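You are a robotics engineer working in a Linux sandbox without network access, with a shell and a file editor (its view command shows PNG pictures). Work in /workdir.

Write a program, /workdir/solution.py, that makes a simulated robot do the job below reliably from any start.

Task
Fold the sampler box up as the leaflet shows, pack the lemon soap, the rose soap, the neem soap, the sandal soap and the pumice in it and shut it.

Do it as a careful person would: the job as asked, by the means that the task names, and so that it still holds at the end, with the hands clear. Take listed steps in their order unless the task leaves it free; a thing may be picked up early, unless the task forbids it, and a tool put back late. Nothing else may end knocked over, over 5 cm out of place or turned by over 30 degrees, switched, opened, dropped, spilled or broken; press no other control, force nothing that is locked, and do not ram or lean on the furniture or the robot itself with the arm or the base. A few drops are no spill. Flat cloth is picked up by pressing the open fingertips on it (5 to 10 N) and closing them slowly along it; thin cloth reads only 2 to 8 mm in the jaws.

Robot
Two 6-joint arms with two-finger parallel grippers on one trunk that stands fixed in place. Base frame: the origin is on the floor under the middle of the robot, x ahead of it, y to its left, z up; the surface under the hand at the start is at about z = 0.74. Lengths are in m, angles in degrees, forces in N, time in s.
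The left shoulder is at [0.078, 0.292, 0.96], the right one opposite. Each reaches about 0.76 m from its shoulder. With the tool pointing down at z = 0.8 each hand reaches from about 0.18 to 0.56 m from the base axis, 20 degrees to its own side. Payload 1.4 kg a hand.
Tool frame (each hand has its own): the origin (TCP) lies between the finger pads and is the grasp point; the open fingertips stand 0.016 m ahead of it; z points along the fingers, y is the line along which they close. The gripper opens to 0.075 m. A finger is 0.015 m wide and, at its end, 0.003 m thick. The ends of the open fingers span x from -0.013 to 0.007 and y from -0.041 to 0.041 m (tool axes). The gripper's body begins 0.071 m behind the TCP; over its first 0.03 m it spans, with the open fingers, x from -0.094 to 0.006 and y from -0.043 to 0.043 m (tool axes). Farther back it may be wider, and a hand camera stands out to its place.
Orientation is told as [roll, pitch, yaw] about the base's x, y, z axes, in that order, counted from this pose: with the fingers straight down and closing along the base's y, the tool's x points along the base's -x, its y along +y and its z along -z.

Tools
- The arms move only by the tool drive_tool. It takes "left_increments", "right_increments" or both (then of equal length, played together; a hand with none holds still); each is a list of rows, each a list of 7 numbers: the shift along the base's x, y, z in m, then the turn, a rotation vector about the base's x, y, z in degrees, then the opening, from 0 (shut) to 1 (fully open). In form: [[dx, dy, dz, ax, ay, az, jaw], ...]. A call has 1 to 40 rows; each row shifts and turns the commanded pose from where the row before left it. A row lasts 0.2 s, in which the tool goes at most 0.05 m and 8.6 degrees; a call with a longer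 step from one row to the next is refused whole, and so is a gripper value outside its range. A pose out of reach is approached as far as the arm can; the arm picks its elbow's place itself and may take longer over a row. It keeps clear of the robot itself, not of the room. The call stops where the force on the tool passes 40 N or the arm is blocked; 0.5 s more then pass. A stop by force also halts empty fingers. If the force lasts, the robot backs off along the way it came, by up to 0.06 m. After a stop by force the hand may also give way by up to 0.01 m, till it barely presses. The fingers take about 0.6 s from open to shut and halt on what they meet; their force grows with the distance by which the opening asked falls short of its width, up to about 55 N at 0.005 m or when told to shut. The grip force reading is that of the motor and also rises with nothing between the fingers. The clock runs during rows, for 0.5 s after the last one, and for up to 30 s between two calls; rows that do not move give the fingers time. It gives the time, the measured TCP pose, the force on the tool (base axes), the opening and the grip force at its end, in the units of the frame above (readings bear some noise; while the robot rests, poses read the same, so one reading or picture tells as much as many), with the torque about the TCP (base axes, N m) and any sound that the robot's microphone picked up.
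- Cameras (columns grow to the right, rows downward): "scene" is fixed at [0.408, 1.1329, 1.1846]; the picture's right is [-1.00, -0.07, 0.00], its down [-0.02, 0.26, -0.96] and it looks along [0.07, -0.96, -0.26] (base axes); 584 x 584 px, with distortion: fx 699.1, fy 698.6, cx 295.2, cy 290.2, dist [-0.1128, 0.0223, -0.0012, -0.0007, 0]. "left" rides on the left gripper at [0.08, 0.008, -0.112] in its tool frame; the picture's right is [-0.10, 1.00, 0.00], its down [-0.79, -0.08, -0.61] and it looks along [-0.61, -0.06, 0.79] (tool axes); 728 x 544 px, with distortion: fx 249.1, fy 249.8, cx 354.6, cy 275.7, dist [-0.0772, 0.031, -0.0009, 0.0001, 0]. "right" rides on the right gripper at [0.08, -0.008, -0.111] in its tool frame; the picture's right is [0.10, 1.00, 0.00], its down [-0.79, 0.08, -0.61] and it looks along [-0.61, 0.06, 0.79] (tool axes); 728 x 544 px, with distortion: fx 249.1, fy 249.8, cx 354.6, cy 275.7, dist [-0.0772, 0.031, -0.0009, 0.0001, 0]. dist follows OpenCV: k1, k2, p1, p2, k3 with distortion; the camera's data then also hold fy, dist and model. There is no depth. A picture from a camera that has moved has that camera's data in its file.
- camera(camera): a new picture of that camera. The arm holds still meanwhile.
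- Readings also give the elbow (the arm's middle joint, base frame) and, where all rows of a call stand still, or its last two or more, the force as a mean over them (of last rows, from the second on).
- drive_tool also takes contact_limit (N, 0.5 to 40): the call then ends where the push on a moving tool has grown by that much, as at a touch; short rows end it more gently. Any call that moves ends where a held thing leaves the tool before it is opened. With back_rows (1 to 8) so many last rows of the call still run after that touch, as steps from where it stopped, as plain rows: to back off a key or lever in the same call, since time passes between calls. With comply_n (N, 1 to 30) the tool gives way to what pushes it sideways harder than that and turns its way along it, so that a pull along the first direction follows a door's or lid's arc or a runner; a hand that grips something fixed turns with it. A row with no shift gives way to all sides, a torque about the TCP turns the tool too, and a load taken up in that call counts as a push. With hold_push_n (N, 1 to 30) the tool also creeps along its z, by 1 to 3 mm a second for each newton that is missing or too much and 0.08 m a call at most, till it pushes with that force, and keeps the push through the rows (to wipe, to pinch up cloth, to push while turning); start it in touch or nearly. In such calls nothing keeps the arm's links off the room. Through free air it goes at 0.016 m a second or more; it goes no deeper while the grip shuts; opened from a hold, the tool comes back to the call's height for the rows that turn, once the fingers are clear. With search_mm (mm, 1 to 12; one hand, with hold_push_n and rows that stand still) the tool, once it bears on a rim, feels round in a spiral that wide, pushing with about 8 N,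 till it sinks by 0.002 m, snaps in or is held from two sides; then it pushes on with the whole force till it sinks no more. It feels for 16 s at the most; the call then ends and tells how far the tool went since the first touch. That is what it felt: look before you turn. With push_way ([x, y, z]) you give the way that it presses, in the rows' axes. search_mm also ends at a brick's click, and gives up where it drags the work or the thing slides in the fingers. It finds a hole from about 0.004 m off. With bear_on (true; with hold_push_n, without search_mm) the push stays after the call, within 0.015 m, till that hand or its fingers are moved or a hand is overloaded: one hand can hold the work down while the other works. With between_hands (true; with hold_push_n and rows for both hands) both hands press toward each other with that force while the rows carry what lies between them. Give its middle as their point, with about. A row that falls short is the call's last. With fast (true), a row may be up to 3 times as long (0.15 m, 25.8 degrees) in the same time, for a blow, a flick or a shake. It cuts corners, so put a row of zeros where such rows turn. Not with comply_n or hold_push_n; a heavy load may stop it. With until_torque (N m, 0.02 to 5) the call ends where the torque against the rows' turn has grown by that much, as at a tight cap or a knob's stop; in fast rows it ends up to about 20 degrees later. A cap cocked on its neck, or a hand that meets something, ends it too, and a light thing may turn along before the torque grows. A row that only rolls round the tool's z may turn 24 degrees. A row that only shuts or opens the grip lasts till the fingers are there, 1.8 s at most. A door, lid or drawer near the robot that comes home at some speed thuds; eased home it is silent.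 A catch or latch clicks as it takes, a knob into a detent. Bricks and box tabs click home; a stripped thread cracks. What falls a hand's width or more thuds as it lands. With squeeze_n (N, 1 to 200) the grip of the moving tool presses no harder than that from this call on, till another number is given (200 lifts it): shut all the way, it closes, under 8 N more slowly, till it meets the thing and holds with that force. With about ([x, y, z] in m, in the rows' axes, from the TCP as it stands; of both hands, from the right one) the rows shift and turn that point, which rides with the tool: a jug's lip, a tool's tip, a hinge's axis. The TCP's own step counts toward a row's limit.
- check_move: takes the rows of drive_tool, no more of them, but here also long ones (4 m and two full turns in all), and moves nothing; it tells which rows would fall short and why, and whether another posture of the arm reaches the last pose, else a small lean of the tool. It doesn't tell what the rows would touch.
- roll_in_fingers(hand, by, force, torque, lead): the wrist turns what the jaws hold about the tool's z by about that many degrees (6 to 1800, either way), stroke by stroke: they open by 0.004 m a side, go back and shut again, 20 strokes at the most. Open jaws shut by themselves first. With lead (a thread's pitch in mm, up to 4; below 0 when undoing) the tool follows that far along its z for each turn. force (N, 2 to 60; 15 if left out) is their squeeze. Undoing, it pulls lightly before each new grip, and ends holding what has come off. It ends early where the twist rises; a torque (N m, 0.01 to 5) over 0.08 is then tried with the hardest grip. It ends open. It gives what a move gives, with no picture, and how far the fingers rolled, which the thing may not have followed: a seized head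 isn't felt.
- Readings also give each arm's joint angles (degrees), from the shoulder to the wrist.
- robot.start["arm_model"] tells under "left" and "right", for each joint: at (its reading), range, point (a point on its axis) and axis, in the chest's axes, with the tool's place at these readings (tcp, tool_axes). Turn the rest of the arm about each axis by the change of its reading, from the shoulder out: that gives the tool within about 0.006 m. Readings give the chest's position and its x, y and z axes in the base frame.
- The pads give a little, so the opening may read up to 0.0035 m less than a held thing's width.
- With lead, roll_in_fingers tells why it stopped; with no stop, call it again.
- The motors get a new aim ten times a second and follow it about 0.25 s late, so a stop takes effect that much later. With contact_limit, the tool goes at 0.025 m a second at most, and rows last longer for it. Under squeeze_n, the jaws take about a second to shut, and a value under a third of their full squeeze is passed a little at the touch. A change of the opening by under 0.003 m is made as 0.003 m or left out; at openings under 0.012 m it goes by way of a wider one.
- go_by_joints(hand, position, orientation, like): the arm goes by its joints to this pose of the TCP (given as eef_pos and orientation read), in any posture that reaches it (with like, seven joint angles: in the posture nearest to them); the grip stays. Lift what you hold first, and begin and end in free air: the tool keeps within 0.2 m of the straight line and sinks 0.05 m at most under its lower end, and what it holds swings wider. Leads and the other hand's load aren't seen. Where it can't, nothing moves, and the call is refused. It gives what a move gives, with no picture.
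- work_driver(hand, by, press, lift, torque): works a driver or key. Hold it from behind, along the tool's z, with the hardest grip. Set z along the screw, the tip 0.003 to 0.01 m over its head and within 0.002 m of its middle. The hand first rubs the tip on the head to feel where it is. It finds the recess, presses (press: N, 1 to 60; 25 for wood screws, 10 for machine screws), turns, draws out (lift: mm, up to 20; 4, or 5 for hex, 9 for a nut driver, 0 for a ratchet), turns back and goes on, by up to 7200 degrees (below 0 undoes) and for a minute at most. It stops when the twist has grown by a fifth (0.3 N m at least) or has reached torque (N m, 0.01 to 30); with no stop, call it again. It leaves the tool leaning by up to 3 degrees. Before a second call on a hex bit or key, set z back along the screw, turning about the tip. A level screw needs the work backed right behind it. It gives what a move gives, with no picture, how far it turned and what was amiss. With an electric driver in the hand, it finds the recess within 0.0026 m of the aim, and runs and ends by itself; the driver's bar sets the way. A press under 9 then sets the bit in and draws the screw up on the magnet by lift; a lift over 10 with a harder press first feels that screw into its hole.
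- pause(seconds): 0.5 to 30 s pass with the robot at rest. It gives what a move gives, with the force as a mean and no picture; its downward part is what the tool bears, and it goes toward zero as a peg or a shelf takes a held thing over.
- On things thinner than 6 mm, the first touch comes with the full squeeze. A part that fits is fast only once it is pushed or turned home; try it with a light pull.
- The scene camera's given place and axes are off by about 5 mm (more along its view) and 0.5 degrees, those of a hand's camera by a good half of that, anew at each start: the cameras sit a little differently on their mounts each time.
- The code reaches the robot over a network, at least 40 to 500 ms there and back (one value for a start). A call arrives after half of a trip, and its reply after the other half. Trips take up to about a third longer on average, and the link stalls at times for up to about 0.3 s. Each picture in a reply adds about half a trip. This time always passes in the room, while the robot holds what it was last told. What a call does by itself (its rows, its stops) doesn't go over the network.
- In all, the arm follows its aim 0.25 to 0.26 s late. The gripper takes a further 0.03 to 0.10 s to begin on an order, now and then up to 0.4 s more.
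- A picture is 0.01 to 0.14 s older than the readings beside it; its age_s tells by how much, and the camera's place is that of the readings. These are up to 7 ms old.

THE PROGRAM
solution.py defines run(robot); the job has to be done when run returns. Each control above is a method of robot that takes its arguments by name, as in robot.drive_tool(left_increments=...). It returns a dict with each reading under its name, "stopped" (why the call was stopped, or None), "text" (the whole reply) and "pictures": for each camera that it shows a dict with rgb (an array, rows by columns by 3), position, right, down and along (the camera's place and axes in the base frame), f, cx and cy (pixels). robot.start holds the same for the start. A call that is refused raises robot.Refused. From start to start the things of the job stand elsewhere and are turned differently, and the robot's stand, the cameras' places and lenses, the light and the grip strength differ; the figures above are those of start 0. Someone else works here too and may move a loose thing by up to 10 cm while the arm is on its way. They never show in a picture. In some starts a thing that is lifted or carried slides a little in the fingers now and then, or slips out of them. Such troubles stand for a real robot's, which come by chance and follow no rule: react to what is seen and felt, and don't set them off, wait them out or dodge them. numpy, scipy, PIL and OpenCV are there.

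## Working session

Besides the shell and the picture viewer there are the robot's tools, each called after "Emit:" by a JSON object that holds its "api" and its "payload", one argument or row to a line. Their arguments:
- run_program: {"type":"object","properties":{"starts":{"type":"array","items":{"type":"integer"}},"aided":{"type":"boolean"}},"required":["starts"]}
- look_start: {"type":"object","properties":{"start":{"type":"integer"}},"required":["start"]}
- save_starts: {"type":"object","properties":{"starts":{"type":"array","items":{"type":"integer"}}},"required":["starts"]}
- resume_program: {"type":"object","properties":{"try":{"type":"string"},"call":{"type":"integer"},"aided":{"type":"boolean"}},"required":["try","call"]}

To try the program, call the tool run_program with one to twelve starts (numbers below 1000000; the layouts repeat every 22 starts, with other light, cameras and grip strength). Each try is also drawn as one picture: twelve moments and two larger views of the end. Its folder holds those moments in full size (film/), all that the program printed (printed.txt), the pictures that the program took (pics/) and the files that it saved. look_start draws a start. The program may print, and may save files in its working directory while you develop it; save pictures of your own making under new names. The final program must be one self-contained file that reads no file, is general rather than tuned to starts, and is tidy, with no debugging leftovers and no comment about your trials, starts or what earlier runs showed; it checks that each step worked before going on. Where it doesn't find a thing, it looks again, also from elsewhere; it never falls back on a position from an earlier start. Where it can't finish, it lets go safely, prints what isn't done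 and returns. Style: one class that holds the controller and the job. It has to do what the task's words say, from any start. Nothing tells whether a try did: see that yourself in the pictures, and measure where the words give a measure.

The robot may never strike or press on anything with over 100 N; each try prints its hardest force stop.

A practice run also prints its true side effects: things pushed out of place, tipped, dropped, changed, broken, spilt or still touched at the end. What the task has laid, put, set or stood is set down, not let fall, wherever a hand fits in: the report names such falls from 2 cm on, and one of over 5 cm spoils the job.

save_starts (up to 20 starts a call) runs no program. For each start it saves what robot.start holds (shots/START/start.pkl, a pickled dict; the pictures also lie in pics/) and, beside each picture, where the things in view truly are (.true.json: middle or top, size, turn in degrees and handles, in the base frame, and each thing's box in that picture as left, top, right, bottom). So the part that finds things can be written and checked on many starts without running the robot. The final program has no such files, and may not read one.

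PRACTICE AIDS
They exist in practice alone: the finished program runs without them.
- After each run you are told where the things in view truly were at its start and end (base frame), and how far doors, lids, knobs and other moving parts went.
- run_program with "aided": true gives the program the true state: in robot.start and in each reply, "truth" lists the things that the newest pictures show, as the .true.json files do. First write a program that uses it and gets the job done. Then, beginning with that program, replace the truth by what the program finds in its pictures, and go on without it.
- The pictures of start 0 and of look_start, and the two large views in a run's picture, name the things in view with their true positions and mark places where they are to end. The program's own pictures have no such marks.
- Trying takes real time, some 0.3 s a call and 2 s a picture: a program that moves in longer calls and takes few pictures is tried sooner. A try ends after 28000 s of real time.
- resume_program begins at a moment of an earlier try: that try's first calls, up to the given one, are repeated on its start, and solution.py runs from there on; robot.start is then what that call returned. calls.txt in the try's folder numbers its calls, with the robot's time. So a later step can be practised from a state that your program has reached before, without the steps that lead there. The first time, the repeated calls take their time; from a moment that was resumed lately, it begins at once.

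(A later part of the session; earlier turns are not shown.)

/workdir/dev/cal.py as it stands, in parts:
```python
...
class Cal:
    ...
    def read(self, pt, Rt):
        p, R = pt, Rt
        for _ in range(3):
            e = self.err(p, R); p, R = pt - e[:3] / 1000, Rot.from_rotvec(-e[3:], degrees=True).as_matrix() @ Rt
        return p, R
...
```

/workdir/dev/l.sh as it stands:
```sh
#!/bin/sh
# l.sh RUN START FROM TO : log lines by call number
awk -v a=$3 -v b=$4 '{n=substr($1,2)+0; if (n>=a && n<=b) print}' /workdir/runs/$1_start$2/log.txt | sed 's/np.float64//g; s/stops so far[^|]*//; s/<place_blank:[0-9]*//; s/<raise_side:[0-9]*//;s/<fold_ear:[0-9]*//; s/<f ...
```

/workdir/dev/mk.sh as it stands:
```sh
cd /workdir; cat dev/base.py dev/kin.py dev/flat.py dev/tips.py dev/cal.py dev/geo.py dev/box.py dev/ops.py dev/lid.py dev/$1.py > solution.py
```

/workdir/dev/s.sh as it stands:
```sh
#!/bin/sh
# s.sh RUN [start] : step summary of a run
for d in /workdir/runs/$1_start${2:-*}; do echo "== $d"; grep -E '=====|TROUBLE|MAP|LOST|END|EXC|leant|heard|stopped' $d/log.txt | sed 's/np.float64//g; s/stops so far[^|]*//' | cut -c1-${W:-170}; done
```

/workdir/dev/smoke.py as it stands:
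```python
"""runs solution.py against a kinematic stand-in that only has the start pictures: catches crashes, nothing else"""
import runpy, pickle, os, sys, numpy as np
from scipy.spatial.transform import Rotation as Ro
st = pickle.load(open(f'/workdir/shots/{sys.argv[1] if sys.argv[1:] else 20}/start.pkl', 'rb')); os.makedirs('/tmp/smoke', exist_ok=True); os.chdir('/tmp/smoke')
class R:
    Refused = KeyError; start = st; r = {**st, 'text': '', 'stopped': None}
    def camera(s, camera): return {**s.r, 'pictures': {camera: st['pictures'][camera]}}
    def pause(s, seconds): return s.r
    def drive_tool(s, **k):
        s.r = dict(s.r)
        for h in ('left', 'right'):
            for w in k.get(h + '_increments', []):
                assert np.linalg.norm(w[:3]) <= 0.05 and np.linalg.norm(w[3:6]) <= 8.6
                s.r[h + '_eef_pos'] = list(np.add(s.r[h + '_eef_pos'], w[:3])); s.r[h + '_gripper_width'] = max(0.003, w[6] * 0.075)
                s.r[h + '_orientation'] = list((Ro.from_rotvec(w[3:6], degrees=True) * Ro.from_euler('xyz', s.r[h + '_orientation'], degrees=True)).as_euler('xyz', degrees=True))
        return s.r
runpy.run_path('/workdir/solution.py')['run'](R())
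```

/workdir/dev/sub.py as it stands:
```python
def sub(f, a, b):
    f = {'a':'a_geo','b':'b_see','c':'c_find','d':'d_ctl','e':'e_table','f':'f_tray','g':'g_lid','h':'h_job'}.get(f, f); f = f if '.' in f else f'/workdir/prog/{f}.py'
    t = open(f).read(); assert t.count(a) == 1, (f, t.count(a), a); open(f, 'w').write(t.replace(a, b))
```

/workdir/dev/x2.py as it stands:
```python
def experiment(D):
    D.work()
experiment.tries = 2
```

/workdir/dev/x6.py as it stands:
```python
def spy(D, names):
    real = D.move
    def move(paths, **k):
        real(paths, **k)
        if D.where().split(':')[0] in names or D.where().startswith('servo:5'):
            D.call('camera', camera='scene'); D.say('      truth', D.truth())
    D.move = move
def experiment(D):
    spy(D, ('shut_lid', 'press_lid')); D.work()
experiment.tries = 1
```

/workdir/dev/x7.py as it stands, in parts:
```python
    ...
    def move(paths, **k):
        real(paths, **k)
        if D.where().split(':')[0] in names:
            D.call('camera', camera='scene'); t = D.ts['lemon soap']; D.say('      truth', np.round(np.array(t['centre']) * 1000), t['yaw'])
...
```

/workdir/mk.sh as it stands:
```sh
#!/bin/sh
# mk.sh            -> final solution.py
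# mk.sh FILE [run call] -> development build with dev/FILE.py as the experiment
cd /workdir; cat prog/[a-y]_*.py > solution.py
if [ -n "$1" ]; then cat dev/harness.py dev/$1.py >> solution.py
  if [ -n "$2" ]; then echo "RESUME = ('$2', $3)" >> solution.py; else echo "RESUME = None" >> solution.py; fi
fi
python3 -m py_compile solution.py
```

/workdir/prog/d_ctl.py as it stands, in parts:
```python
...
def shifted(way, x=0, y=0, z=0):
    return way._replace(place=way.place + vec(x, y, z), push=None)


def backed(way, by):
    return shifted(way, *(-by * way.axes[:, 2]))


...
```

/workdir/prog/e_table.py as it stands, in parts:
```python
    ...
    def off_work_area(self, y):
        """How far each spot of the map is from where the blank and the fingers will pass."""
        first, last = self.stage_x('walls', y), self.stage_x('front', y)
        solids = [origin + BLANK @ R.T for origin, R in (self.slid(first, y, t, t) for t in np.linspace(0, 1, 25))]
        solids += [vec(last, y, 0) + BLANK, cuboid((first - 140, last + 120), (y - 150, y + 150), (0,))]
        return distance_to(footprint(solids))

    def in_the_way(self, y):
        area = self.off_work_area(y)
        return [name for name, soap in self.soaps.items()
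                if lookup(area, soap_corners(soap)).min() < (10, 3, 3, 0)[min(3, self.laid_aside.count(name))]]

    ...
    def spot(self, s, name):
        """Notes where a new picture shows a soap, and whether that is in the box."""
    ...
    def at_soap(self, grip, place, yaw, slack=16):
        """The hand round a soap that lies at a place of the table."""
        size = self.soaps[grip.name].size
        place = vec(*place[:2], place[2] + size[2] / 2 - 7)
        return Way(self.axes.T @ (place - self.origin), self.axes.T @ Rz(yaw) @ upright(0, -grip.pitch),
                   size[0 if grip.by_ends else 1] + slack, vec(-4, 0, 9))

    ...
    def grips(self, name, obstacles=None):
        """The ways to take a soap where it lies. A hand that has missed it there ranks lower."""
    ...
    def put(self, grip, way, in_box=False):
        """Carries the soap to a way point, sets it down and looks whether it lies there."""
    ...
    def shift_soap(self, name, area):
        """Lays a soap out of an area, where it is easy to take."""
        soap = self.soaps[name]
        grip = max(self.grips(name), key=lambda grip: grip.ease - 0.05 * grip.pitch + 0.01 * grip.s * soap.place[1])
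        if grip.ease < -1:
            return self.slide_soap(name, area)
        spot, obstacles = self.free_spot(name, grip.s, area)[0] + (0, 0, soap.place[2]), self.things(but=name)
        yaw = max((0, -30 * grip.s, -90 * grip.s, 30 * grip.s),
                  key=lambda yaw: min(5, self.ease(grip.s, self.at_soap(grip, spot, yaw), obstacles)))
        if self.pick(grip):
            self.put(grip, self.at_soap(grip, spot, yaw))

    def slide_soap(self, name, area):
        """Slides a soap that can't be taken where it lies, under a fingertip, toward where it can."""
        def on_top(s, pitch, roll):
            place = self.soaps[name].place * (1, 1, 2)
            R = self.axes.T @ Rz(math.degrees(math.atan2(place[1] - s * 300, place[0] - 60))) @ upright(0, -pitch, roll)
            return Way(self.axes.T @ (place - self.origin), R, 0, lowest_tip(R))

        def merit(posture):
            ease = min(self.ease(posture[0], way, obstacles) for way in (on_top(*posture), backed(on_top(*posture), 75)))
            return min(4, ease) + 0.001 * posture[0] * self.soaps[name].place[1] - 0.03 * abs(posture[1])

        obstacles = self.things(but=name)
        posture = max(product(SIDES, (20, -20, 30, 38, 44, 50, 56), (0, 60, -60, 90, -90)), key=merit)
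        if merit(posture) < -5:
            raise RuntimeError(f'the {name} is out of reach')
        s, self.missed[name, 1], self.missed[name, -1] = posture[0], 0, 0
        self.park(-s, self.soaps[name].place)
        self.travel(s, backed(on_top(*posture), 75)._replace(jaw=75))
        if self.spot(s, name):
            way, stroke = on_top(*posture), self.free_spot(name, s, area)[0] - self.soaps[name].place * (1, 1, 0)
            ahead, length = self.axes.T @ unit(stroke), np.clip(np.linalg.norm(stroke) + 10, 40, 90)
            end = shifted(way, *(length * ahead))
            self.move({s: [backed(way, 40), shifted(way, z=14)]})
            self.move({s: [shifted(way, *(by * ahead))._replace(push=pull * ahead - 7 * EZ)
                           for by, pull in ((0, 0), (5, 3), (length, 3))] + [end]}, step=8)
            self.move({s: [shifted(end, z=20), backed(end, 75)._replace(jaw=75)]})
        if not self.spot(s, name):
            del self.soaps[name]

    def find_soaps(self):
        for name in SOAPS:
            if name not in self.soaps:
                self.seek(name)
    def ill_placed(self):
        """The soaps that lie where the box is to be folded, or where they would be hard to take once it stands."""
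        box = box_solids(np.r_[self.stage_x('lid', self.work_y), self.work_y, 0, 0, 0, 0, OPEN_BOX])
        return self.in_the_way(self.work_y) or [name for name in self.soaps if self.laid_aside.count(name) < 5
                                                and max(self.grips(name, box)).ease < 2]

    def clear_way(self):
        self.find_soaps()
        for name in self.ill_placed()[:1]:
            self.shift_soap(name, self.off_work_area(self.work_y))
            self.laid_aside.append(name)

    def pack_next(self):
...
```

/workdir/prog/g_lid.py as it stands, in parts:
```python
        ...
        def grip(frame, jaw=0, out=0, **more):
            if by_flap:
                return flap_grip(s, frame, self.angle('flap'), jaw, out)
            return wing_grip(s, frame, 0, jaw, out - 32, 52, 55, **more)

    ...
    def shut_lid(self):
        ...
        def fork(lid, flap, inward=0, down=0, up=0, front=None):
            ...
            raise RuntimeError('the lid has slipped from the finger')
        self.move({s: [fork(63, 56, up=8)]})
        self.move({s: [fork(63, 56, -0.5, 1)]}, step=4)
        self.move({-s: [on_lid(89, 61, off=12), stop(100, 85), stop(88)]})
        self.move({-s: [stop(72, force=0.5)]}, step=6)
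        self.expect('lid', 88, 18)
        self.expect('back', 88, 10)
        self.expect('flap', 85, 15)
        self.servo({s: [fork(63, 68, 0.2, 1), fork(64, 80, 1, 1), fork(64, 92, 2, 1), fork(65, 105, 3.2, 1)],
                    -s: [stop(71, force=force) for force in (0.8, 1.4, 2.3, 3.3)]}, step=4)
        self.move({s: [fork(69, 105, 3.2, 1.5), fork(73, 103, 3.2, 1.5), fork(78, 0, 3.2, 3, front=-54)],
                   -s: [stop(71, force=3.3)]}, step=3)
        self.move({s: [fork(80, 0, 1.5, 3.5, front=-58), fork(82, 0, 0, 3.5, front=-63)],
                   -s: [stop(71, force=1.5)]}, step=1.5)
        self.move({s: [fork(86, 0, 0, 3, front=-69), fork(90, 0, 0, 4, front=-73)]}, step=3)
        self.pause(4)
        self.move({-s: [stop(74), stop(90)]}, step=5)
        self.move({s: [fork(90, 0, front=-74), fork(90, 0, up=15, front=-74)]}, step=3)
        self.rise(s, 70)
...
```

```bash
cd /workdir && cut -c1-220 runs/091_start14/log.txt; cat runs/091_start14/printed.txt | tail -5
```

```text
#27 t34 ===== make room [453,-155,-10 e-8,-5,+0.3]
#28 t37 park:6<pick:4 r@-135,-239,137 w75.1 F1,-0,-1 [453,-155,-10] 
#29 t39 pick:5<shift_soap:9 l@59,208,54 w75.1 F-1,-0,-0 [453,-155,-10] 
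#30 t39 pick:6<shift_soap:9 SPOT neem soap box 172/172 m0.87 [594.  59.] -54 h18 true [606.  64.   9.] -59  [453,-155,-10 e-8,-5,+0.3]
#30 t39 ===== make room [453,-155,-10 e-8,-5,+0.3]
#31 t45 slide_soap:17<shift_soap:5 l@169,216,74 w75.1 F-2,-0,1 [453,-155,-10] 
#32 t45       truth [709.  11. 749.] 147.0
#33 t45 slide_soap:18<shift_soap:5 SPOT lemon soap box 48/48 m0.88 [698.   5.] -29 h18 true [709.  11.   9.] -33  [453,-155,-10 e-7,-4,+0.2]
#34 t47 slide_soap:22<shift_soap:5 l@224,203,33 w0.0 F-3,1,0 [453,-155,-10] 
#35 t47       truth [709.  11. 749.] 147.0
#36 t53 slide_soap:23<shift_soap:5 l@136,236,18 w0.0 F2,1,-0 [453,-155,-10] 
#37 t53       truth [637.  51. 749.] 145.0
#38 t54 slide_soap:25<shift_soap:5 l@86,248,73 w74.7 F3,-0,-2 [453,-155,-10] 
#39 t54       truth [637.  51. 749.] 145.0
#40 t54 slide_soap:26<shift_soap:5 SPOT lemon soap box 51/51 m0.86 [626.  46.] -30 h18 true [637.  51.   9.] -35  [453,-155,-10 e-7,-4,+0.2]
#40 t54 END [453,-155,-10 e-7,-4,+0.2]
```

```bash
cd /workdir && cat > /tmp/e3.py <<'E'
exec(open('/workdir/dev/sub.py').read())
sub('e','''        return self.in_the_way(self.work_y) or [name for name in self.soaps if self.laid_aside.count(name) < 5
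                                                and max(self.grips(name, box)).ease < 2]
''','''        names = self.in_the_way(self.work_y) or [
            name for name in self.soaps if self.laid_aside.count(name) < 4
            and not any(grip.ease > 2 and grip.pitch < 35 for grip in self.grips(name, box))]
        return sorted(names, key=lambda name: self.soaps[name].place[0])
''')
sub('e','''            self.shift_soap(name, self.off_work_area(self.work_y))
            self.laid_aside.append(name)
''','''            self.shift_soap(name, self.off_work_area(self.work_y))
''')
sub('e','''            self.put(grip, self.at_soap(grip, spot, yaw))
''','''            self.put(grip, self.at_soap(grip, spot, yaw))
            self.laid_aside.append(name)
''')
sub('e','''            self.move({s: [shifted(end, z=20), backed(end, 75)._replace(jaw=75)]})
        if not self.spot(s, name):
            del self.soaps[name]
''','''            self.move({s: [shifted(end, z=20), backed(end, 75)._replace(jaw=75)]})
            self.laid_aside.append(name)
        place = self.soaps[name].place
        for near in [near for near, soap in self.soaps.items() if np.linalg.norm(soap.place - place) < 150]:
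            if near not in self.packed and not self.spot(s, near):
                del self.soaps[near]
''')
E
python3 /tmp/e3.py; ls runs | grep 087; W=175 X='park\|inspect:4\|approach:2' dev/l.sh 087 5 443 520
```

```text
087_start5
#443 ===== shut the lid [367,-42,-1 e-4,+2,+0.8] B40~ L18 P58 wl101~ wr103
#446 approach:4<shut_lid:33 LOOK left ok 187/198 s1 0.1s [367,-42,-1 e-4,+2,+0.8] B40 L18 P58 wl101 wr103
#447 shut_lid:35 l@166,14,166 w0.0 F-2,2,-0 [367,-42,-1] B40 L18 P58 wl101 wr103 
#448       truth [367,-42,-1] B40 L18 P58 wl101 wr103
#449 shut_lid:36 l@9,13,160 w0.0 F2,0,2 [367,-42,-1] B85 L35 P58 wl101 wr103 
#450       truth [367,-42,-1] B85 L35 P58 wl101 wr103
#452 approach:4<shut_lid:39 LOOK right ok 260/265 s23 0.8s [367,-42,-1 e-6,+3,+0.4] B85 L35 P58 wl101 wr103
#453 shut_lid:43 r@27,-51,137 w0.0 F2,-0,-0 [367,-42,-1] B86 L35 P58 wl101 wr103 
#454       truth [367,-42,-1] B86 L35 P58 wl101 wr103
#455 shut_lid:44 l@-8,14,173 w0.0 F1,-1,0 r@13,-50,130 w0.0 F2,0,1 [365,-42,-2] B90 L35 P58 wl101 wr103 
#456       truth [365,-42,-2] B90 L35 P58 wl101 wr103
#457 servo:2<shut_lid:45 r@-12,-49,104 w0.0 F1,0,2 [364,-42,-2] L58 P58 wl101 wr103 
#458 servo:5<shut_lid:45 r@-13,-50,103 w0.0 F2,-1,2 [364,-42,-3] L59 P58 wl101 wr103 
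#459       truth [364,-42,-3] L59 P58 wl101 wr103
#461 approach:4<shut_lid:48 LOOK left ok 210/213 s12 1.0s [364,-42,-3 e-4,+3,+0.9] B90 L59 P58 wl101 wr103
#462 shut_lid:51 l@-35,23,104 w61.4 F0,-0,1 [364,-42,-3] L59 P58 wl101 wr103 
#463       truth [364,-42,-3] L59 P58 wl101 wr103
#464 shut_lid:52 l@-35,23,96 w61.4 F0,-0,2 [364,-42,-3] L62 P58 wl101 wr103 
#465       truth [364,-42,-3] L62 P58 wl101 wr103
#466 shut_lid:53 r@86,16,40 w0.0 F0,0,0 [364,-42,-3] B90 L62 P58 wl101 
#467       truth [364,-42,-3] B90 L62 P58 wl101
#468 shut_lid:54 r@69,15,38 w0.0 F2,1,-1 [364,-42,-3] B90 L62 P58 wl101 
#469       truth [364,-42,-3] B90 L62 P58 wl101
#470 servo:2<shut_lid:58 l@-29,25,84 w45.1 F-2,0,1 r@68,16,38 w0.0 F2,-2,-0 [364,-42,-3] B86 L73 P90 wl101 
#471 servo:5<shut_lid:58 l@-27,23,84 w45.1 F-4,1,1 r@71,16,38 w0.0 F0,-1,-1 [366,-43,-2] B86 L72 P92 wl101 
#472       truth [366,-43,-2] B86 L72 P92 wl101
#473 shut_lid:60 l@-31,23,68 w45.1 F-3,-0,2 r@69,16,38 w0.0 F4,-0,-1 [366,-43,-2] B86 L80 P93 wl101 
#474       truth [366,-43,-2] B86 L80 P93 wl101
#475 shut_lid:62 l@-36,24,63 w51.1 F-0,0,2 r@69,15,39 w0.0 F-0,-0,-0 [364,-42,-2] B87 L84 P92 wl101 
#476       truth [364,-42,-2] B87 L84 P92 wl101
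#477 shut_lid:64 l@-42,26,56 w58.8 F-2,-0,0 [363,-42,-2] B88 L93 P86 wl101 
#478       truth [363,-42,-2] B88 L93 P86 wl101
#479 shut_lid:65 [363,-42,-2] B88 L93 P86 wl101 
#480 shut_lid:66 r@88,15,40 w0.0 F-2,-0,0 [363,-42,-2] B88 L93 P86 wl101 
#481       truth [363,-42,-2] B88 L93 P86 wl101
#482 shut_lid:67 l@-44,24,72 w62.2 F1,-1,-1 [363,-42,-2] B88 L94 P86 wl101 
#483       truth [363,-42,-2] B88 L94 P86 wl101
#484 shut_lid:68 l@-43,24,141 w62.2 F-1,1,-2 [363,-42,-2] B88 L94 P86 wl101 wr103 
#485       truth [363,-42,-2] B88 L94 P86 wl101 wr103
#486 shut_lid:69 r@87,14,128 w0.0 F-0,-0,-0 [363,-42,-2] B88 L94 P86 wl101 
#487       truth [363,-42,-2] B88 L94 P86 wl101
#490 inspect:5<shut_lid:71 LOOK left ok 248/263 s19 1.5s [363,-42,-2 e-5,+1,+0.1] B88 L94(89) P86(54) wl101 wr103
#491 END [363,-42,-2 e-5,+1,+0.1] B88~ L94~(89) P86(54) wl101 wr103
```

```bash
cd /workdir && cat > /tmp/e4.py <<'E'
exec(open('/workdir/dev/sub.py').read())
sub('g','''fork(64, 92, 2, 1), fork(65, 105, 3.2, 1)],''','''fork(64, 96, 2, 1), fork(65, 112, 3.2, 1)],''')
sub('g','''[fork(69, 105, 3.2, 1.5), fork(73, 103, 3.2, 1.5), fork(78, 0, 3.2, 3, front=-54)]''','''[fork(69, 112, 3.2, 1.5), fork(73, 110, 3.2, 1.5), fork(78, 0, 3.2, 3, front=-52)]''')
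E
python3 /tmp/e4.py; sed 's/experiment.tries = 1/experiment.tries = 2/' dev/x6.py > dev/x2.py; sh mk.sh x2; timeout 500 python3 dev/smoke.py 14 2>&1 | tail -3
```

```text
Not done: I could not make room, nor what comes after that.
```

Emit:
{"api": "run_program", "payload": {
  "starts": [11,14,0,21],
  "aided": true
}}

```text
start 11: the program ran to its end; ended at 759 s after 331 calls; force stops 0; side effects: none; picture: runs/092_start11/film.png
truly, at the start (base frame, m): sampler box middle [0.367, -0.115, 0.741], turned 95.0 degrees; lemon soap middle [0.282, 0.071, 0.749], turned -44.0 degrees; sampler box inside top [0.366, -0.115, 0.743], turned 95.0 degrees; rose soap middle [0.293, -0.31, 0.749], turned 9.0 degrees; neem soap middle [0.266, 0.172, 0.749], turned 139.0 degrees; sandal soap middle [0.22, -0.306, 0.749], turned 170.0 degrees; pumice middle [0.379, 0.141, 0.749], turned -151.0 degrees; sampler box right back ear middle [0.269, -0.017, 0.741], turned to 0.0 degrees (shut 90.0, open 0.0); sampler box right side middle [0.358, -0.009, 0.741], turned to -0.0 degrees (shut 90.0, open 0.0); sampler box right lid wing middle [0.183, -0.036, 0.741], turned to 0.0 degrees (shut 90.0, open 0.0); sampler box left back ear middle [0.288, -0.228, 0.741], turned to 0.0 degrees (shut 90.0, open 0.0); sampler box back wall middle [0.278, -0.123, 0.741], turned to -0.0 degrees (shut 90.0, open 0.0); sampler box left side middle [0.377, -0.221, 0.741], turned to -0.0 degrees (shut 90.0, open 0.0); sampler box left lid wing middle [0.2, -0.226, 0.741], turned to 0.0 degrees (shut 90.0, open 0.0); sampler box right front ear middle [0.448, -0.001, 0.741], turned to -0.0 degrees (shut 90.0, open 0.0); sampler box lid middle [0.195, -0.131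, 0.741], turned to -0.0 degrees (shut 90.0, open 0.0)
truly, at the end (base frame, m): sampler box middle [0.367, -0.115, 0.741], turned 95.0 degrees; lemon soap middle [0.347, 0.208, 0.749], turned -1.0 degrees; sampler box inside top [0.366, -0.115, 0.743], turned 95.0 degrees; rose soap middle [0.346, -0.309, 0.749], turned 20.0 degrees; neem soap middle [0.266, 0.172, 0.749], turned 139.0 degrees; sandal soap middle [0.289, -0.35, 0.749], turned -167.0 degrees; pumice middle [0.379, 0.141, 0.749], turned -151.0 degrees; red tray middle [0.302, -0.53, 0.754], turned -90.0 degrees; sampler box left back ear middle [0.288, -0.228, 0.741], turned to 0.0 degrees (shut 90.0, open 0.0); sampler box left lid wing middle [0.2, -0.226, 0.741], turned to 0.0 degrees (shut 90.0, open 0.0); sampler box left side middle [0.377, -0.221, 0.741], turned to -0.0 degrees (shut 90.0, open 0.0); bristle head middle [0.465, -0.475, 0.758], turned -90.0 degrees; sampler box right back ear middle [0.269, -0.017, 0.741], turned to 0.0 degrees (shut 90.0, open 0.0); sampler box right side middle [0.358, -0.009, 0.741], turned to -0.0 degrees (shut 90.0, open 0.0); sampler box right lid wing middle [0.183, -0.036, 0.741], turned to 0.0 degrees (shut 90.0, open 0.0); sampler box right front ear middle [0.448, -0.001, 0.741], turned to -0.0 degrees (shut 90.0, open 0.0)
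truly, parts that move: sampler box right back ear turns from 90 (shut) to 0 (open) degrees: 0 at the start, 0 to 0 on the way, 0 at the end; sampler box right side turns from 90 (shut) to 0 (open) degrees: -0 at the start, -0 to -0 on the way, -0 at the end; sampler box right lid wing turns from 90 (shut) to 0 (open) degrees: 0 at the start, 0 to 0 on the way, 0 at the end; sampler box left back ear turns from 90 (shut) to 0 (open) degrees: 0 at the start, 0 to 0 on the way, 0 at the end; sampler box back wall turns from 90 (shut) to 0 (open) degrees: -0 at the start, -0 to -0 on the way, -0 at the end; sampler box left side turns from 90 (shut) to 0 (open) degrees: -0 at the start, -0 to -0 on the way, -0 at the end; sampler box left lid wing turns from 90 (shut) to 0 (open) degrees: 0 at the start, 0 to 0 on the way, 0 at the end; sampler box right front ear turns from 90 (shut) to 0 (open) degrees: -0 at the start, -0 to -0 on the way, -0 at the end
Trouble while trying to make room: stopped in row 5 (right hand): the held thing left the tool; the commanded pose is now the measured one
Trouble while trying to make room: the sandal soap is not to be seen
Trouble while trying to make room: the sandal soap is not to be seen
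Trouble while trying to make room: the sandal soap is not to be seen
Trouble while trying to make room: the sandal soap is not to be seen
Trouble while trying to make room: the sandal soap is not to be seen
Trouble while trying to make room: the sandal soap is not to be seen
Trouble while trying to make room: the sandal soap is not to be seen
Trouble while trying to make room: the sandal soap is not to be seen
Trouble while trying to make room: the sandal soap is not to be seen
Trouble while trying to make room: the sandal soap is not to be seen
Trouble while trying to make room: the sandal soap is not to be seen
Trouble while trying to make room: the sandal soap is not to be seen
Trouble while trying to make room: the sandal soap is not to be seen
Trouble while trying to make room: the sandal soap is not to be seen
Trouble while trying to make room: the sandal soap is not to be seen
Trouble while trying to make room: the sandal soap is not to be seen
Trouble while trying to make room: the sandal soap is not to be seen
Not done: I could not make room, nor what comes after that.

start 14: the program ran to its end; ended at 927 s after 481 calls; force stops 0; side effects: none; picture: runs/092_start14/film.png
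truly, at the start (base frame, m): sampler box middle [0.453, -0.155, 0.741], turned -100.0 degrees; lemon soap middle [0.709, 0.011, 0.749], turned 147.0 degrees; sampler box inside top [0.454, -0.155, 0.743], turned -100.0 degrees; rose soap middle [0.427, -0.352, 0.749], turned 37.0 degrees; neem soap middle [0.569, 0.017, 0.749], turned -59.0 degrees; sandal soap middle [0.524, -0.386, 0.749], turned 147.0 degrees; pumice middle [0.384, 0.109, 0.749], turned 50.0 degrees; sampler box left front ear middle [0.382, -0.035, 0.741], turned to -0.0 degrees (shut 90.0, open 0.0); sampler box right front ear middle [0.345, -0.244, 0.741], turned to -0.0 degrees (shut 90.0, open 0.0); sampler box left side middle [0.471, -0.05, 0.741], turned to -0.0 degrees (shut 90.0, open 0.0); sampler box inner wall middle [0.31, -0.13, 0.741], turned to -0.0 degrees (shut 90.0, open 0.0); sampler box wall top middle [0.337, -0.135, 0.741], turned to -0.0 degrees (shut 90.0, open 0.0); sampler box front wall middle [0.365, -0.139, 0.741], turned to -0.0 degrees (shut 90.0, open 0.0); sampler box right side middle [0.435, -0.259, 0.741], turned to -0.0 degrees (shut 90.0, open 0.0); sampler box left back ear middle [0.558, -0.065, 0.741], turned to 0.0 degrees (shut 90.0, open 0.0); sampler box right back ear middle [0.522, -0.274, 0.741], turned to 0.0 degrees (shut 90.0, open 0.0)
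truly, at the end (base frame, m): sampler box middle [0.36, -0.1, 0.741], turned -94.0 degrees; sampler box right side middle [0.355, -0.181, 0.766], turned to 91.4 degrees (shut 90.0, open 0.0); sampler box right lid wing middle [0.359, -0.174, 0.775], turned to 100.8 degrees (shut 90.0, open 0.0); sampler box left side middle [0.365, -0.019, 0.766], turned to 89.0 degrees (shut 90.0, open 0.0); sampler box left lid wing middle [0.368, -0.028, 0.776], turned to 102.1 degrees (shut 90.0, open 0.0); red tray middle [0.402, -0.58, 0.754], turned -90.0 degrees; sampler box wall top middle [0.298, -0.096, 0.791], turned to 83.9 degrees (shut 90.0, open 0.0); sampler box left back ear middle [0.425, -0.05, 0.766], turned to 89.4 degrees (shut 90.0, open 0.0); sampler box lid flap middle [0.307, -0.097, 0.776], turned to 89.0 degrees (shut 90.0, open 0.0); sampler box lid middle [0.367, -0.101, 0.793], turned to 90.2 degrees (shut 90.0, open 0.0); sampler box inner wall middle [0.302, -0.097, 0.767], turned to 95.2 degrees (shut 90.0, open 0.0); sampler box front wall middle [0.295, -0.096, 0.766], turned to 89.4 degrees (shut 90.0, open 0.0); sampler box back wall middle [0.425, -0.105, 0.766], turned to 87.3 degrees (shut 90.0, open 0.0); bristle head middle [0.565, -0.525, 0.758], turned -90.0 degrees; drain grid middle [0.635, -0.445, 0.748], turned -90.0 degrees; drip dish middle [0.575, -0.63, 0.756], turned -90.0 degrees
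truly, parts that move: sampler box left front ear turns from 90 (shut) to 0 (open) degrees: -0 at the start, -37.8 to 150.4 on the way, 89.6 at the end; sampler box right front ear turns from 90 (shut) to 0 (open) degrees: -0 at the start, -63.3 to 149.7 on the way, 89.6 at the end; sampler box left side turns from 90 (shut) to 0 (open) degrees: -0 at the start, -0 to 149.1 on the way, 89 at the end; sampler box inner wall turns from 90 (shut) to 0 (open) degrees: -0 at the start, -0.3 to 106.4 on the way, 95.2 at the end; sampler box wall top turns from 90 (shut) to 0 (open) degrees: -0 at the start, -0.5 to 97.9 on the way, 83.9 at the end; sampler box front wall turns from 90 (shut) to 0 (open) degrees: -0 at the start, -0.1 to 90.5 on the way, 89.4 at the end; sampler box right side turns from 90 (shut) to 0 (open) degrees: -0 at the start, -0 to 156.1 on the way, 91.4 at the end; sampler box left back ear turns from 90 (shut) to 0 (open) degrees: 0 at the start, -37.7 to 155.7 on the way, 89.4 at the end

start 0: the program ran to its end; ended at 637 s after 271 calls; force stops 0; side effects: none; picture: runs/092_start0/film.png
truly, at the start (base frame, m): sampler box middle [0.43, -0.001, 0.741], turned -89.0 degrees; lemon soap middle [0.334, 0.197, 0.749], turned 147.0 degrees; sampler box inside top [0.432, -0.001, 0.743], turned -89.0 degrees; rose soap middle [0.461, -0.211, 0.749], turned -100.0 degrees; neem soap middle [0.627, 0.235, 0.749], turned 140.0 degrees; sandal soap middle [0.368, -0.192, 0.749], turned -151.0 degrees; pumice middle [0.493, 0.192, 0.749], turned -55.0 degrees; sampler box right front ear middle [0.341, -0.108, 0.741], turned to -0.0 degrees (shut 90.0, open 0.0); sampler box wall top middle [0.313, -0.002, 0.741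], turned to -0.0 degrees (shut 90.0, open 0.0); sampler box front wall middle [0.341, -0.002, 0.741], turned to -0.0 degrees (shut 90.0, open 0.0); sampler box inner wall middle [0.285, -0.002, 0.741], turned to -0.0 degrees (shut 90.0, open 0.0); sampler box right side middle [0.431, -0.107, 0.741], turned to -0.0 degrees (shut 90.0, open 0.0); sampler box right back ear middle [0.52, -0.106, 0.741], turned to 0.0 degrees (shut 90.0, open 0.0); sampler box left front ear middle [0.339, 0.104, 0.741], turned to -0.0 degrees (shut 90.0, open 0.0); sampler box back wall middle [0.519, 0.0, 0.741], turned to -0.0 degrees (shut 90.0, open 0.0); sampler box left side middle [0.429, 0.105, 0.741], turned to -0.0 degrees (shut 90.0, open 0.0)
truly, at the end (base frame, m): sampler box middle [0.405, 0.004, 0.742], turned -89.0 degrees; lemon soap middle [0.334, 0.197, 0.749], turned 147.0 degrees; sampler box inside top [0.406, 0.004, 0.743], turned -89.0 degrees; rose soap middle [0.461, -0.211, 0.749], turned -100.0 degrees; neem soap middle [0.627, 0.235, 0.749], turned 140.0 degrees; sandal soap middle [0.368, -0.192, 0.749], turned -151.0 degrees; pumice middle [0.493, 0.192, 0.749], turned -55.0 degrees; red tray middle [0.402, -0.43, 0.754], turned -90.0 degrees; sampler box right side middle [0.406, -0.077, 0.766], turned to 90.4 degrees (shut 90.0, open 0.0); sampler box left side middle [0.403, 0.085, 0.766], turned to 90.4 degrees (shut 90.0, open 0.0); sampler box right front ear middle [0.344, -0.049, 0.766], turned to 88.8 degrees (shut 90.0, open 0.0); sampler box left front ear middle [0.341, 0.055, 0.766], turned to 87.1 degrees (shut 90.0, open 0.0); sampler box inner wall middle [0.298, 0.002, 0.797], turned to 20.1 degrees (shut 90.0, open 0.0); sampler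 box wall top middle [0.297, 0.002, 0.769], turned to 45.5 degrees (shut 90.0, open 0.0); sampler box front wall middle [0.319, 0.002, 0.754], turned to 29.9 degrees (shut 90.0, open 0.0); sampler box left back ear middle [0.466, 0.059, 0.766], turned to 87.0 degrees (shut 90.0, open 0.0)
truly, parts that move: sampler box right front ear turns from 90 (shut) to 0 (open) degrees: -0 at the start, -54.5 to 151.9 on the way, 88.8 at the end; sampler box wall top turns from 90 (shut) to 0 (open) degrees: -0 at the start, -0 to 97.6 on the way, 45.5 at the end; sampler box front wall turns from 90 (shut) to 0 (open) degrees: -0 at the start, -0.1 to 89.8 on the way, 29.9 at the end; sampler box inner wall turns from 90 (shut) to 0 (open) degrees: -0 at the start, -0 to 46.9 on the way, 20.1 at the end; sampler box right side turns from 90 (shut) to 0 (open) degrees: -0 at the start, -0 to 153.5 on the way, 90.4 at the end; sampler box right back ear turns from 90 (shut) to 0 (open) degrees: 0 at the start, -54.5 to 154.4 on the way, 89 at the end; sampler box left front ear turns from 90 (shut) to 0 (open) degrees: -0 at the start, -53.7 to 150 on the way, 87.1 at the end; sampler box back wall turns from 90 (shut) to 0 (open) degrees: -0 at the start, -0.6 to 0.5 on the way, -0 at the end
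Trouble while trying to lock the front wall: stopped in row 3 (right hand): the held thing left the tool; the commanded pose is now the measured one
Trouble while trying to lock the front wall: the inner wall has not come down
Not done: I could not lock the front wall, nor what comes after that.

start 21: the program ran to its end; ended at 706 s after 336 calls; force stops 0; side effects: none; picture: runs/092_start21/film.png
truly, at the start (base frame, m): sampler box middle [0.466, -0.124, 0.741], turned -121.0 degrees; lemon soap middle [0.419, 0.082, 0.749], turned 40.0 degrees; sampler box inside top [0.467, -0.125, 0.743], turned -121.0 degrees; rose soap middle [0.522, -0.41, 0.749], turned 44.0 degrees; neem soap middle [0.542, 0.071, 0.749], turned 70.0 degrees; sandal soap middle [0.424, -0.34, 0.749], turned -32.0 degrees; pumice middle [0.62, 0.054, 0.749], turned 37.0 degrees; sampler box right side middle [0.411, -0.215, 0.741], turned to -0.0 degrees (shut 90.0, open 0.0); sampler box right front ear middle [0.334, -0.168, 0.741], turned to -0.0 degrees (shut 90.0, open 0.0); sampler box inner wall middle [0.342, -0.049, 0.741], turned to -0.0 degrees (shut 90.0, open 0.0); sampler box right back ear middle [0.487, -0.261, 0.741], turned to 0.0 degrees (shut 90.0, open 0.0); sampler box left front ear middle [0.443, 0.014, 0.741], turned to -0.0 degrees (shut 90.0, open 0.0); sampler box wall top middle [0.366, -0.063, 0.741], turned to -0.0 degrees (shut 90.0, open 0.0); sampler box front wall middle [0.389, -0.078, 0.741], turned to -0.0 degrees (shut 90.0, open 0.0); sampler box back wall middle [0.542, -0.17, 0.741], turned to -0.0 degrees (shut 90.0, open 0.0); sampler box right lid wing middle [0.567, -0.297, 0.741], turned to 0.0 degrees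 (shut 90.0, open 0.0)
truly, at the end (base frame, m): sampler box middle [0.389, -0.033, 0.741], turned -91.0 degrees; lemon soap middle [0.423, 0.157, 0.749], turned 0.0 degrees; rose soap middle [0.522, -0.41, 0.749], turned 44.0 degrees; neem soap middle [0.348, 0.153, 0.749], turned 89.0 degrees; sandal soap middle [0.424, -0.34, 0.749], turned -32.0 degrees; pumice middle [0.502, 0.161, 0.749], turned 87.0 degrees; sampler box left side middle [0.391, 0.049, 0.766], turned to 89.7 degrees (shut 90.0, open 0.0); sampler box right side middle [0.388, -0.114, 0.766], turned to 90.9 degrees (shut 90.0, open 0.0); sampler box wall top middle [0.328, -0.032, 0.791], turned to 82.3 degrees (shut 90.0, open 0.0); sampler box front wall middle [0.325, -0.032, 0.766], turned to 89.5 degrees (shut 90.0, open 0.0); sampler box inner wall middle [0.332, -0.032, 0.767], turned to 96.8 degrees (shut 90.0, open 0.0); sampler box left back ear middle [0.452, 0.02, 0.766], turned to 89.3 degrees (shut 90.0, open 0.0); sampler box right back ear middle [0.45, -0.088, 0.766], turned to 88.9 degrees (shut 90.0, open 0.0); red tray middle [0.452, -0.58, 0.754], turned -90.0 degrees; sampler box right lid wing middle [0.547, -0.131, 0.793], turned to 0.2 degrees (shut 90.0, open 0.0); sampler box left lid wing middle [0.55, 0.06, 0.793], turned to -0.0 degrees (shut 90.0, open 0.0)
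truly, parts that move: sampler box right side turns from 90 (shut) to 0 (open) degrees: -0 at the start, -0 to 154.9 on the way, 90.9 at the end; sampler box right front ear turns from 90 (shut) to 0 (open) degrees: -0 at the start, -59.3 to 153 on the way, 89.6 at the end; sampler box inner wall turns from 90 (shut) to 0 (open) degrees: -0 at the start, -0 to 109.8 on the way, 96.8 at the end; sampler box right back ear turns from 90 (shut) to 0 (open) degrees: 0 at the start, -59.3 to 152.4 on the way, 88.9 at the end; sampler box left front ear turns from 90 (shut) to 0 (open) degrees: -0 at the start, -40.3 to 150.5 on the way, 89.6 at the end; sampler box wall top turns from 90 (shut) to 0 (open) degrees: -0 at the start, -0 to 98.3 on the way, 82.3 at the end; sampler box front wall turns from 90 (shut) to 0 (open) degrees: -0 at the start, -0 to 90.5 on the way, 89.5 at the end; sampler box back wall turns from 90 (shut) to 0 (open) degrees: -0 at the start, -0.8 to 40.7 on the way, 11.6 at the end
Trouble while trying to fold the lid: the box is not to be seen
Trouble while trying to fold the lid: the fingers missed the card
Not done: I could not fold the lid, nor what comes after that.
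```

```bash
cd /workdir && W=170 X='park\|inspect:4' dev/l.sh 092 11 27 85 | head -60
```

```text
#27 survey:12 LOOK scene ok 96/98 s0 0.1s [367,-115,-175 e+4,+9,+0.8]
#27 MAP near 167 left 261 y -55.0 [358, 384, 376] ['lemon soap', 'rose soap', 'sandal soap', 'pumice'] 5
#27 ===== make room [367,-115,-175 e+4,+9,+0.8]
#28 slide_soap:17<shift_soap:5 r@142,181,90 w75.0 F1,0,-0 [367,-115,-175] 
#29 slide_soap:18<shift_soap:5 SPOT sandal soap box 180/199 m0.88 [ 226. -298.] -10 h18 true [ 220. -306.    9.] -10  [367,-115,-175 e+3,+9,+0.8]
#30 slide_soap:22<shift_soap:5 r@168,176,34 w0.0 F0,0,1 [367,-115,-175] 
#31 slide_soap:23<shift_soap:5 r@90,219,19 w0.0 F-1,-1,-1 [367,-115,-175] 
#32 slide_soap:25<shift_soap:5 r@64,222,90 w75.0 F1,-1,-1 [367,-115,-175] 
#33 slide_soap:29<shift_soap:5 SPOT rose soap box 194/200 m0.89 [ 350. -300.] 20 h18 true [ 345. -310.    9.] 20  [367,-115,-175 e+3,+9,+0.8]
#34 slide_soap:29<shift_soap:5 SPOT sandal soap box 194/200 m0.89 [ 302. -333.] -5 h18 true [ 296. -342.    9.] -6  [367,-115,-175 e+3,+9,+0.8]
#34 ===== make room [367,-115,-175 e+3,+9,+0.8]
#36 pick:5<shift_soap:9 l@72,-198,64 w75.0 F1,-1,0 [367,-115,-175] 
#37 pick:6<shift_soap:9 SPOT lemon soap box 32/32 m0.88 [281.  80.] -43 h18 true [282.  71.   9.] -44  [367,-115,-175 e+3,+9,+0.8]
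#38 pick:13<shift_soap:9 l@73,-196,26 w49.9 F0,-0,1 [367,-115,-175] 
#39 pick:14<shift_soap:9 l@72,-195,4 w49.9 F-0,0,1 [367,-115,-175] 
#40 pick:15<shift_soap:9 l@72,-195,3 w33.6 F1,-0,0 [367,-115,-175] 
#41 pick:19<shift_soap:9 l@73,-195,34 w33.6 F1,0,-1 [367,-115,-175] 
#42 put:4<shift_soap:10 l@-4,-327,36 w33.6 F-0,1,0 [367,-115,-175] 
#43 put:10<shift_soap:10 l@-4,-327,15 w33.6 F2,-1,-1 [367,-115,-175] 
#44 put:11<shift_soap:10 l@-4,-327,5 w33.6 F-0,0,8 [367,-115,-175] 
#45 put:14<shift_soap:10 l@-4,-327,83 w74.5 F1,0,-0 [367,-115,-175] 
#46 put:17<shift_soap:10 SPOT lemon soap box 118/119 m0.88 [347. 218.] -1 h18 true [347. 208.   9.] -1  [367,-115,-175 e+3,+9,+0.8]
#46 ===== make room [367,-115,-175 e+3,+9,+0.8]
#48 pick:5<shift_soap:9 r@97,216,63 w75.0 F-1,-0,1 [367,-115,-175] 
#49 pick:6<shift_soap:9 SPOT sandal soap box 125/125 m0.85 [ 302. -333.] -4 h18 true [ 296. -342.    9.] -6  [367,-115,-175 e+3,+9,+0.8]
#50 pick:13<shift_soap:9 r@93,217,26 w50.6 F1,-1,1 [367,-115,-175] 
#51 pick:14<shift_soap:9 r@91,218,4 w50.6 F1,0,1 [367,-115,-175] 
#52 pick:15<shift_soap:9 r@91,218,3 w33.6 F0,-0,0 [367,-115,-175] 
#53 pick:19<shift_soap:9 r@92,217,34 w33.6 F0,-0,-0 [367,-115,-175] 
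#54 put:4<shift_soap:10 r@105,236,35 w18.6 F-1,1,-1 [367,-115,-175] !stopped in row 5 (right hand): the held thing left the tool; the commanded pose is now the measured o
#54 TROUBLE RuntimeError('stopped in row 5 (right hand): the held thing left the tool; the commanded pose is now the measured one')
#55 unpinch:3<let_go:10 r@109,236,89 w30.6 F0,-1,-0 [367,-115,-175] 
#57 inspect:5 LOOK right ok 206/208 s2 0.1s [367,-115,-175 e+4,+6,+0.5]
#57 ===== make room [367,-115,-175 e+4,+6,+0.5]
#58 seek:6<find_soaps:3 SPOT sandal soap box 97/97 None true [ 289. -350.    9.] 13  [367,-115,-175 e+4,+8,+0.7]
#60 seek:5<find_soaps:3 l@0,-311,205 w74.5 F2,-0,-1 [367,-115,-175] 
#61 seek:6<find_soaps:3 SPOT sandal soap box 198/201 None true [ 289. -350.    9.] 13  [367,-115,-175 e+3,+9,+0.8]
#63 seek:5<find_soaps:3 r@36,114,202 w74.5 F-0,0,0 [367,-115,-175] 
#64 seek:6<find_soaps:3 SPOT sandal soap box 200/200 None true [ 289. -350.    9.] 13  [367,-115,-175 e+3,+9,+0.8]
#66 seek:5<find_soaps:3 l@-55,-176,202 w74.5 F0,2,1 [367,-115,-175] 
#67 seek:6<find_soaps:3 SPOT sandal soap box 116/116 None true [ 289. -350.    9.] 13  [367,-115,-175 e+3,+8,+0.8]
#69 seek:5<find_soaps:3 r@-41,-9,207 w74.5 F1,0,1 [367,-115,-175] 
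#70 seek:6<find_soaps:3 SPOT sandal soap box 113/114 None true [ 289. -350.    9.] 13  [367,-115,-175 e+3,+8,+0.8]
#71 seek:6<find_soaps:3 SPOT sandal soap box 98/98 None true [ 289. -350.    9.] 13  [367,-115,-175 e+3,+9,+0.8]
#71 TROUBLE RuntimeError('the sandal soap is not to be seen')
#73 inspect:5 LOOK right ok 215/224 s1 0.1s [367,-115,-175 e+3,+10,+0.9]
#73 ===== make room [367,-115,-175 e+3,+10,+0.9]
#74 seek:6<find_soaps:3 SPOT sandal soap box 97/97 None true [ 289. -350.    9.] 13  [367,-115,-175 e+3,+9,+0.8]
#76 seek:5<find_soaps:3 l@-3,-307,203 w74.5 F-1,1,0 [367,-115,-175] 
#77 seek:6<find_soaps:3 SPOT sandal soap box 196/199 None true [ 289. -350.    9.] 13  [367,-115,-175 e+3,+9,+0.8]
#79 seek:5<find_soaps:3 r@35,114,202 w74.5 F-0,-0,-0 [367,-115,-175] 
#80 seek:6<find_soaps:3 SPOT sandal soap box 200/200 None true [ 289. -350.    9.] 13  [367,-115,-175 e+3,+9,+0.8]
#82 seek:5<find_soaps:3 l@-55,-177,202 w74.5 F2,-2,-0 [367,-115,-175] 
#83 seek:6<find_soaps:3 SPOT sandal soap box 116/116 None true [ 289. -350.    9.] 13  [367,-115,-175 e+3,+9,+0.8]
#85 seek:5<find_soaps:3 r@-37,-11,209 w74.5 F1,2,0 [367,-115,-175] 
```

```bash
cd /workdir && W=135 dev/s.sh 092 0 | tail -22; W=135 dev/s.sh 092 21 | tail -12
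```

```text
== /workdir/runs/092_start0
#0 t0 ===== find the box [430,-1,1 e-30,+1,-1.0]
#27 t41 MAP near 258 left 354 y 5.0 [(364.73250762418877), 398, 378] [] 5
#27 t41 ===== fold the left side up [430,-1,1 e-5,+2,-0.9]
#61 t140 ===== fold the right side up [382,1,-1 e-6,+1,-0.4] sl90 fl-27 bl-27
#92 t225 ===== fold a left ear in [372,3,1 e-6,+1,-0.5] sl90 fl-27 bl-27 sr91 fr-28 br-28
#112 t271 ===== fold a right ear in [372,3,1 e-6,+1,-0.8] sl89 fl-27 bl90 sr91 fr-28 br-28
#132 t317 ===== fold a left ear in [372,2,1 e-6,+1,-0.5] sl89 fl-27 bl90 sr90 fr-28 br90
#152 t364 ===== fold a right ear in [373,3,1 e-6,+0,-0.9] sl91 fl87 bl90 sr90 fr-28 br90
#172 t410 ===== fold a right ear in [378,4,0 e-6,+0,-0.3] sl91 fl87 bl90 sr92 fr52 br89
#193 t460 ===== crease the front wall [377,5,-1 e-4,-0,-0.1] sl91 fl87 bl89 sr89 fr89 br89
#207 t493 ===== lock the front wall [402,6,0 e-4,-1,-0.3] F22 sl91 fl86 bl87 sr89 fr88 br89
#223 t532 lock_front:11 r@-49,-35,22 w30.9 F0,-1,1 [405,6,1] F89 T97 I47 sl90 fl90 bl87 sr90 fr90 br89 !stopped in row 3 (right hand): 
#223 t532 TROUBLE RuntimeError('stopped in row 3 (right hand): the held thing left the tool; the commanded pose is now the measured one
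#237 t563 ===== lock the front wall [395,-16,4 e-4,-0,-0.8] F50 T56(45?) I24(35?) sl90 fl87 bl87 sr90 fr89 br89
#256 t605 TROUBLE RuntimeError('the inner wall has not come down')
#271 t637 END [405,4,1 e-4,-1,-0.3] F30 T46(45?) I20(35?) sl90 fl87 bl87 sr90 fr89 br89~
#189 t402 ===== fold a right ear in [391,-37,-2 e+3,-2,+0.3] sl89 fl88 bl90 sr92 fr-31 br89
#209 t446 ===== fold a right ear in [399,-51,4 e+3,-1,-0.2] sl89 fl88 bl90 sr92 fr61 br89
#238 t506 ===== crease the front wall [381,-35,-1 e+5,-2,+0.2] sl89 fl87 bl89 sr91 fr89 br89
#251 t536 ===== lock the front wall [417,-32,-1 e+5,-2,+0.4] F18 sl89 fl87 bl89 sr90 fr88 br89
#280 t594 lock_front:27 l@-61,37,12 w9.3 F0,0,6 [416,-31,-1] F90 T82 I98 sl90 fl90 bl89 sr90 fr90 br89 !heard: click, click
#285 t604 ===== fold the lid [416,-32,-2 e+5,-2,+0.7]
#308 t650 approach:4<fold_wing:4 LOOK right LOST 97/175 s20 0.5s [359,-35,0 t9 e+25,-3,-0.1] B25(59) L56(30)
#308 t650 TROUBLE RuntimeError('the box is not to be seen')
#313 t660 inspect:5 LOOK right LOST 190/301 s99 0.3s [336,-32,12 e+48,-6,-12.1] B17(59) L39(30)
#316 t666 ===== fold the lid [336,-32,12 e+3,-2,-0.6] B17(61) L39(32)
#330 t690 TROUBLE RuntimeError('the fingers missed the card')
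#336 t706 END [389,-33,-1 e+4,-1,-0.2] B12~(16) L30~(26) P0~(-4)
```

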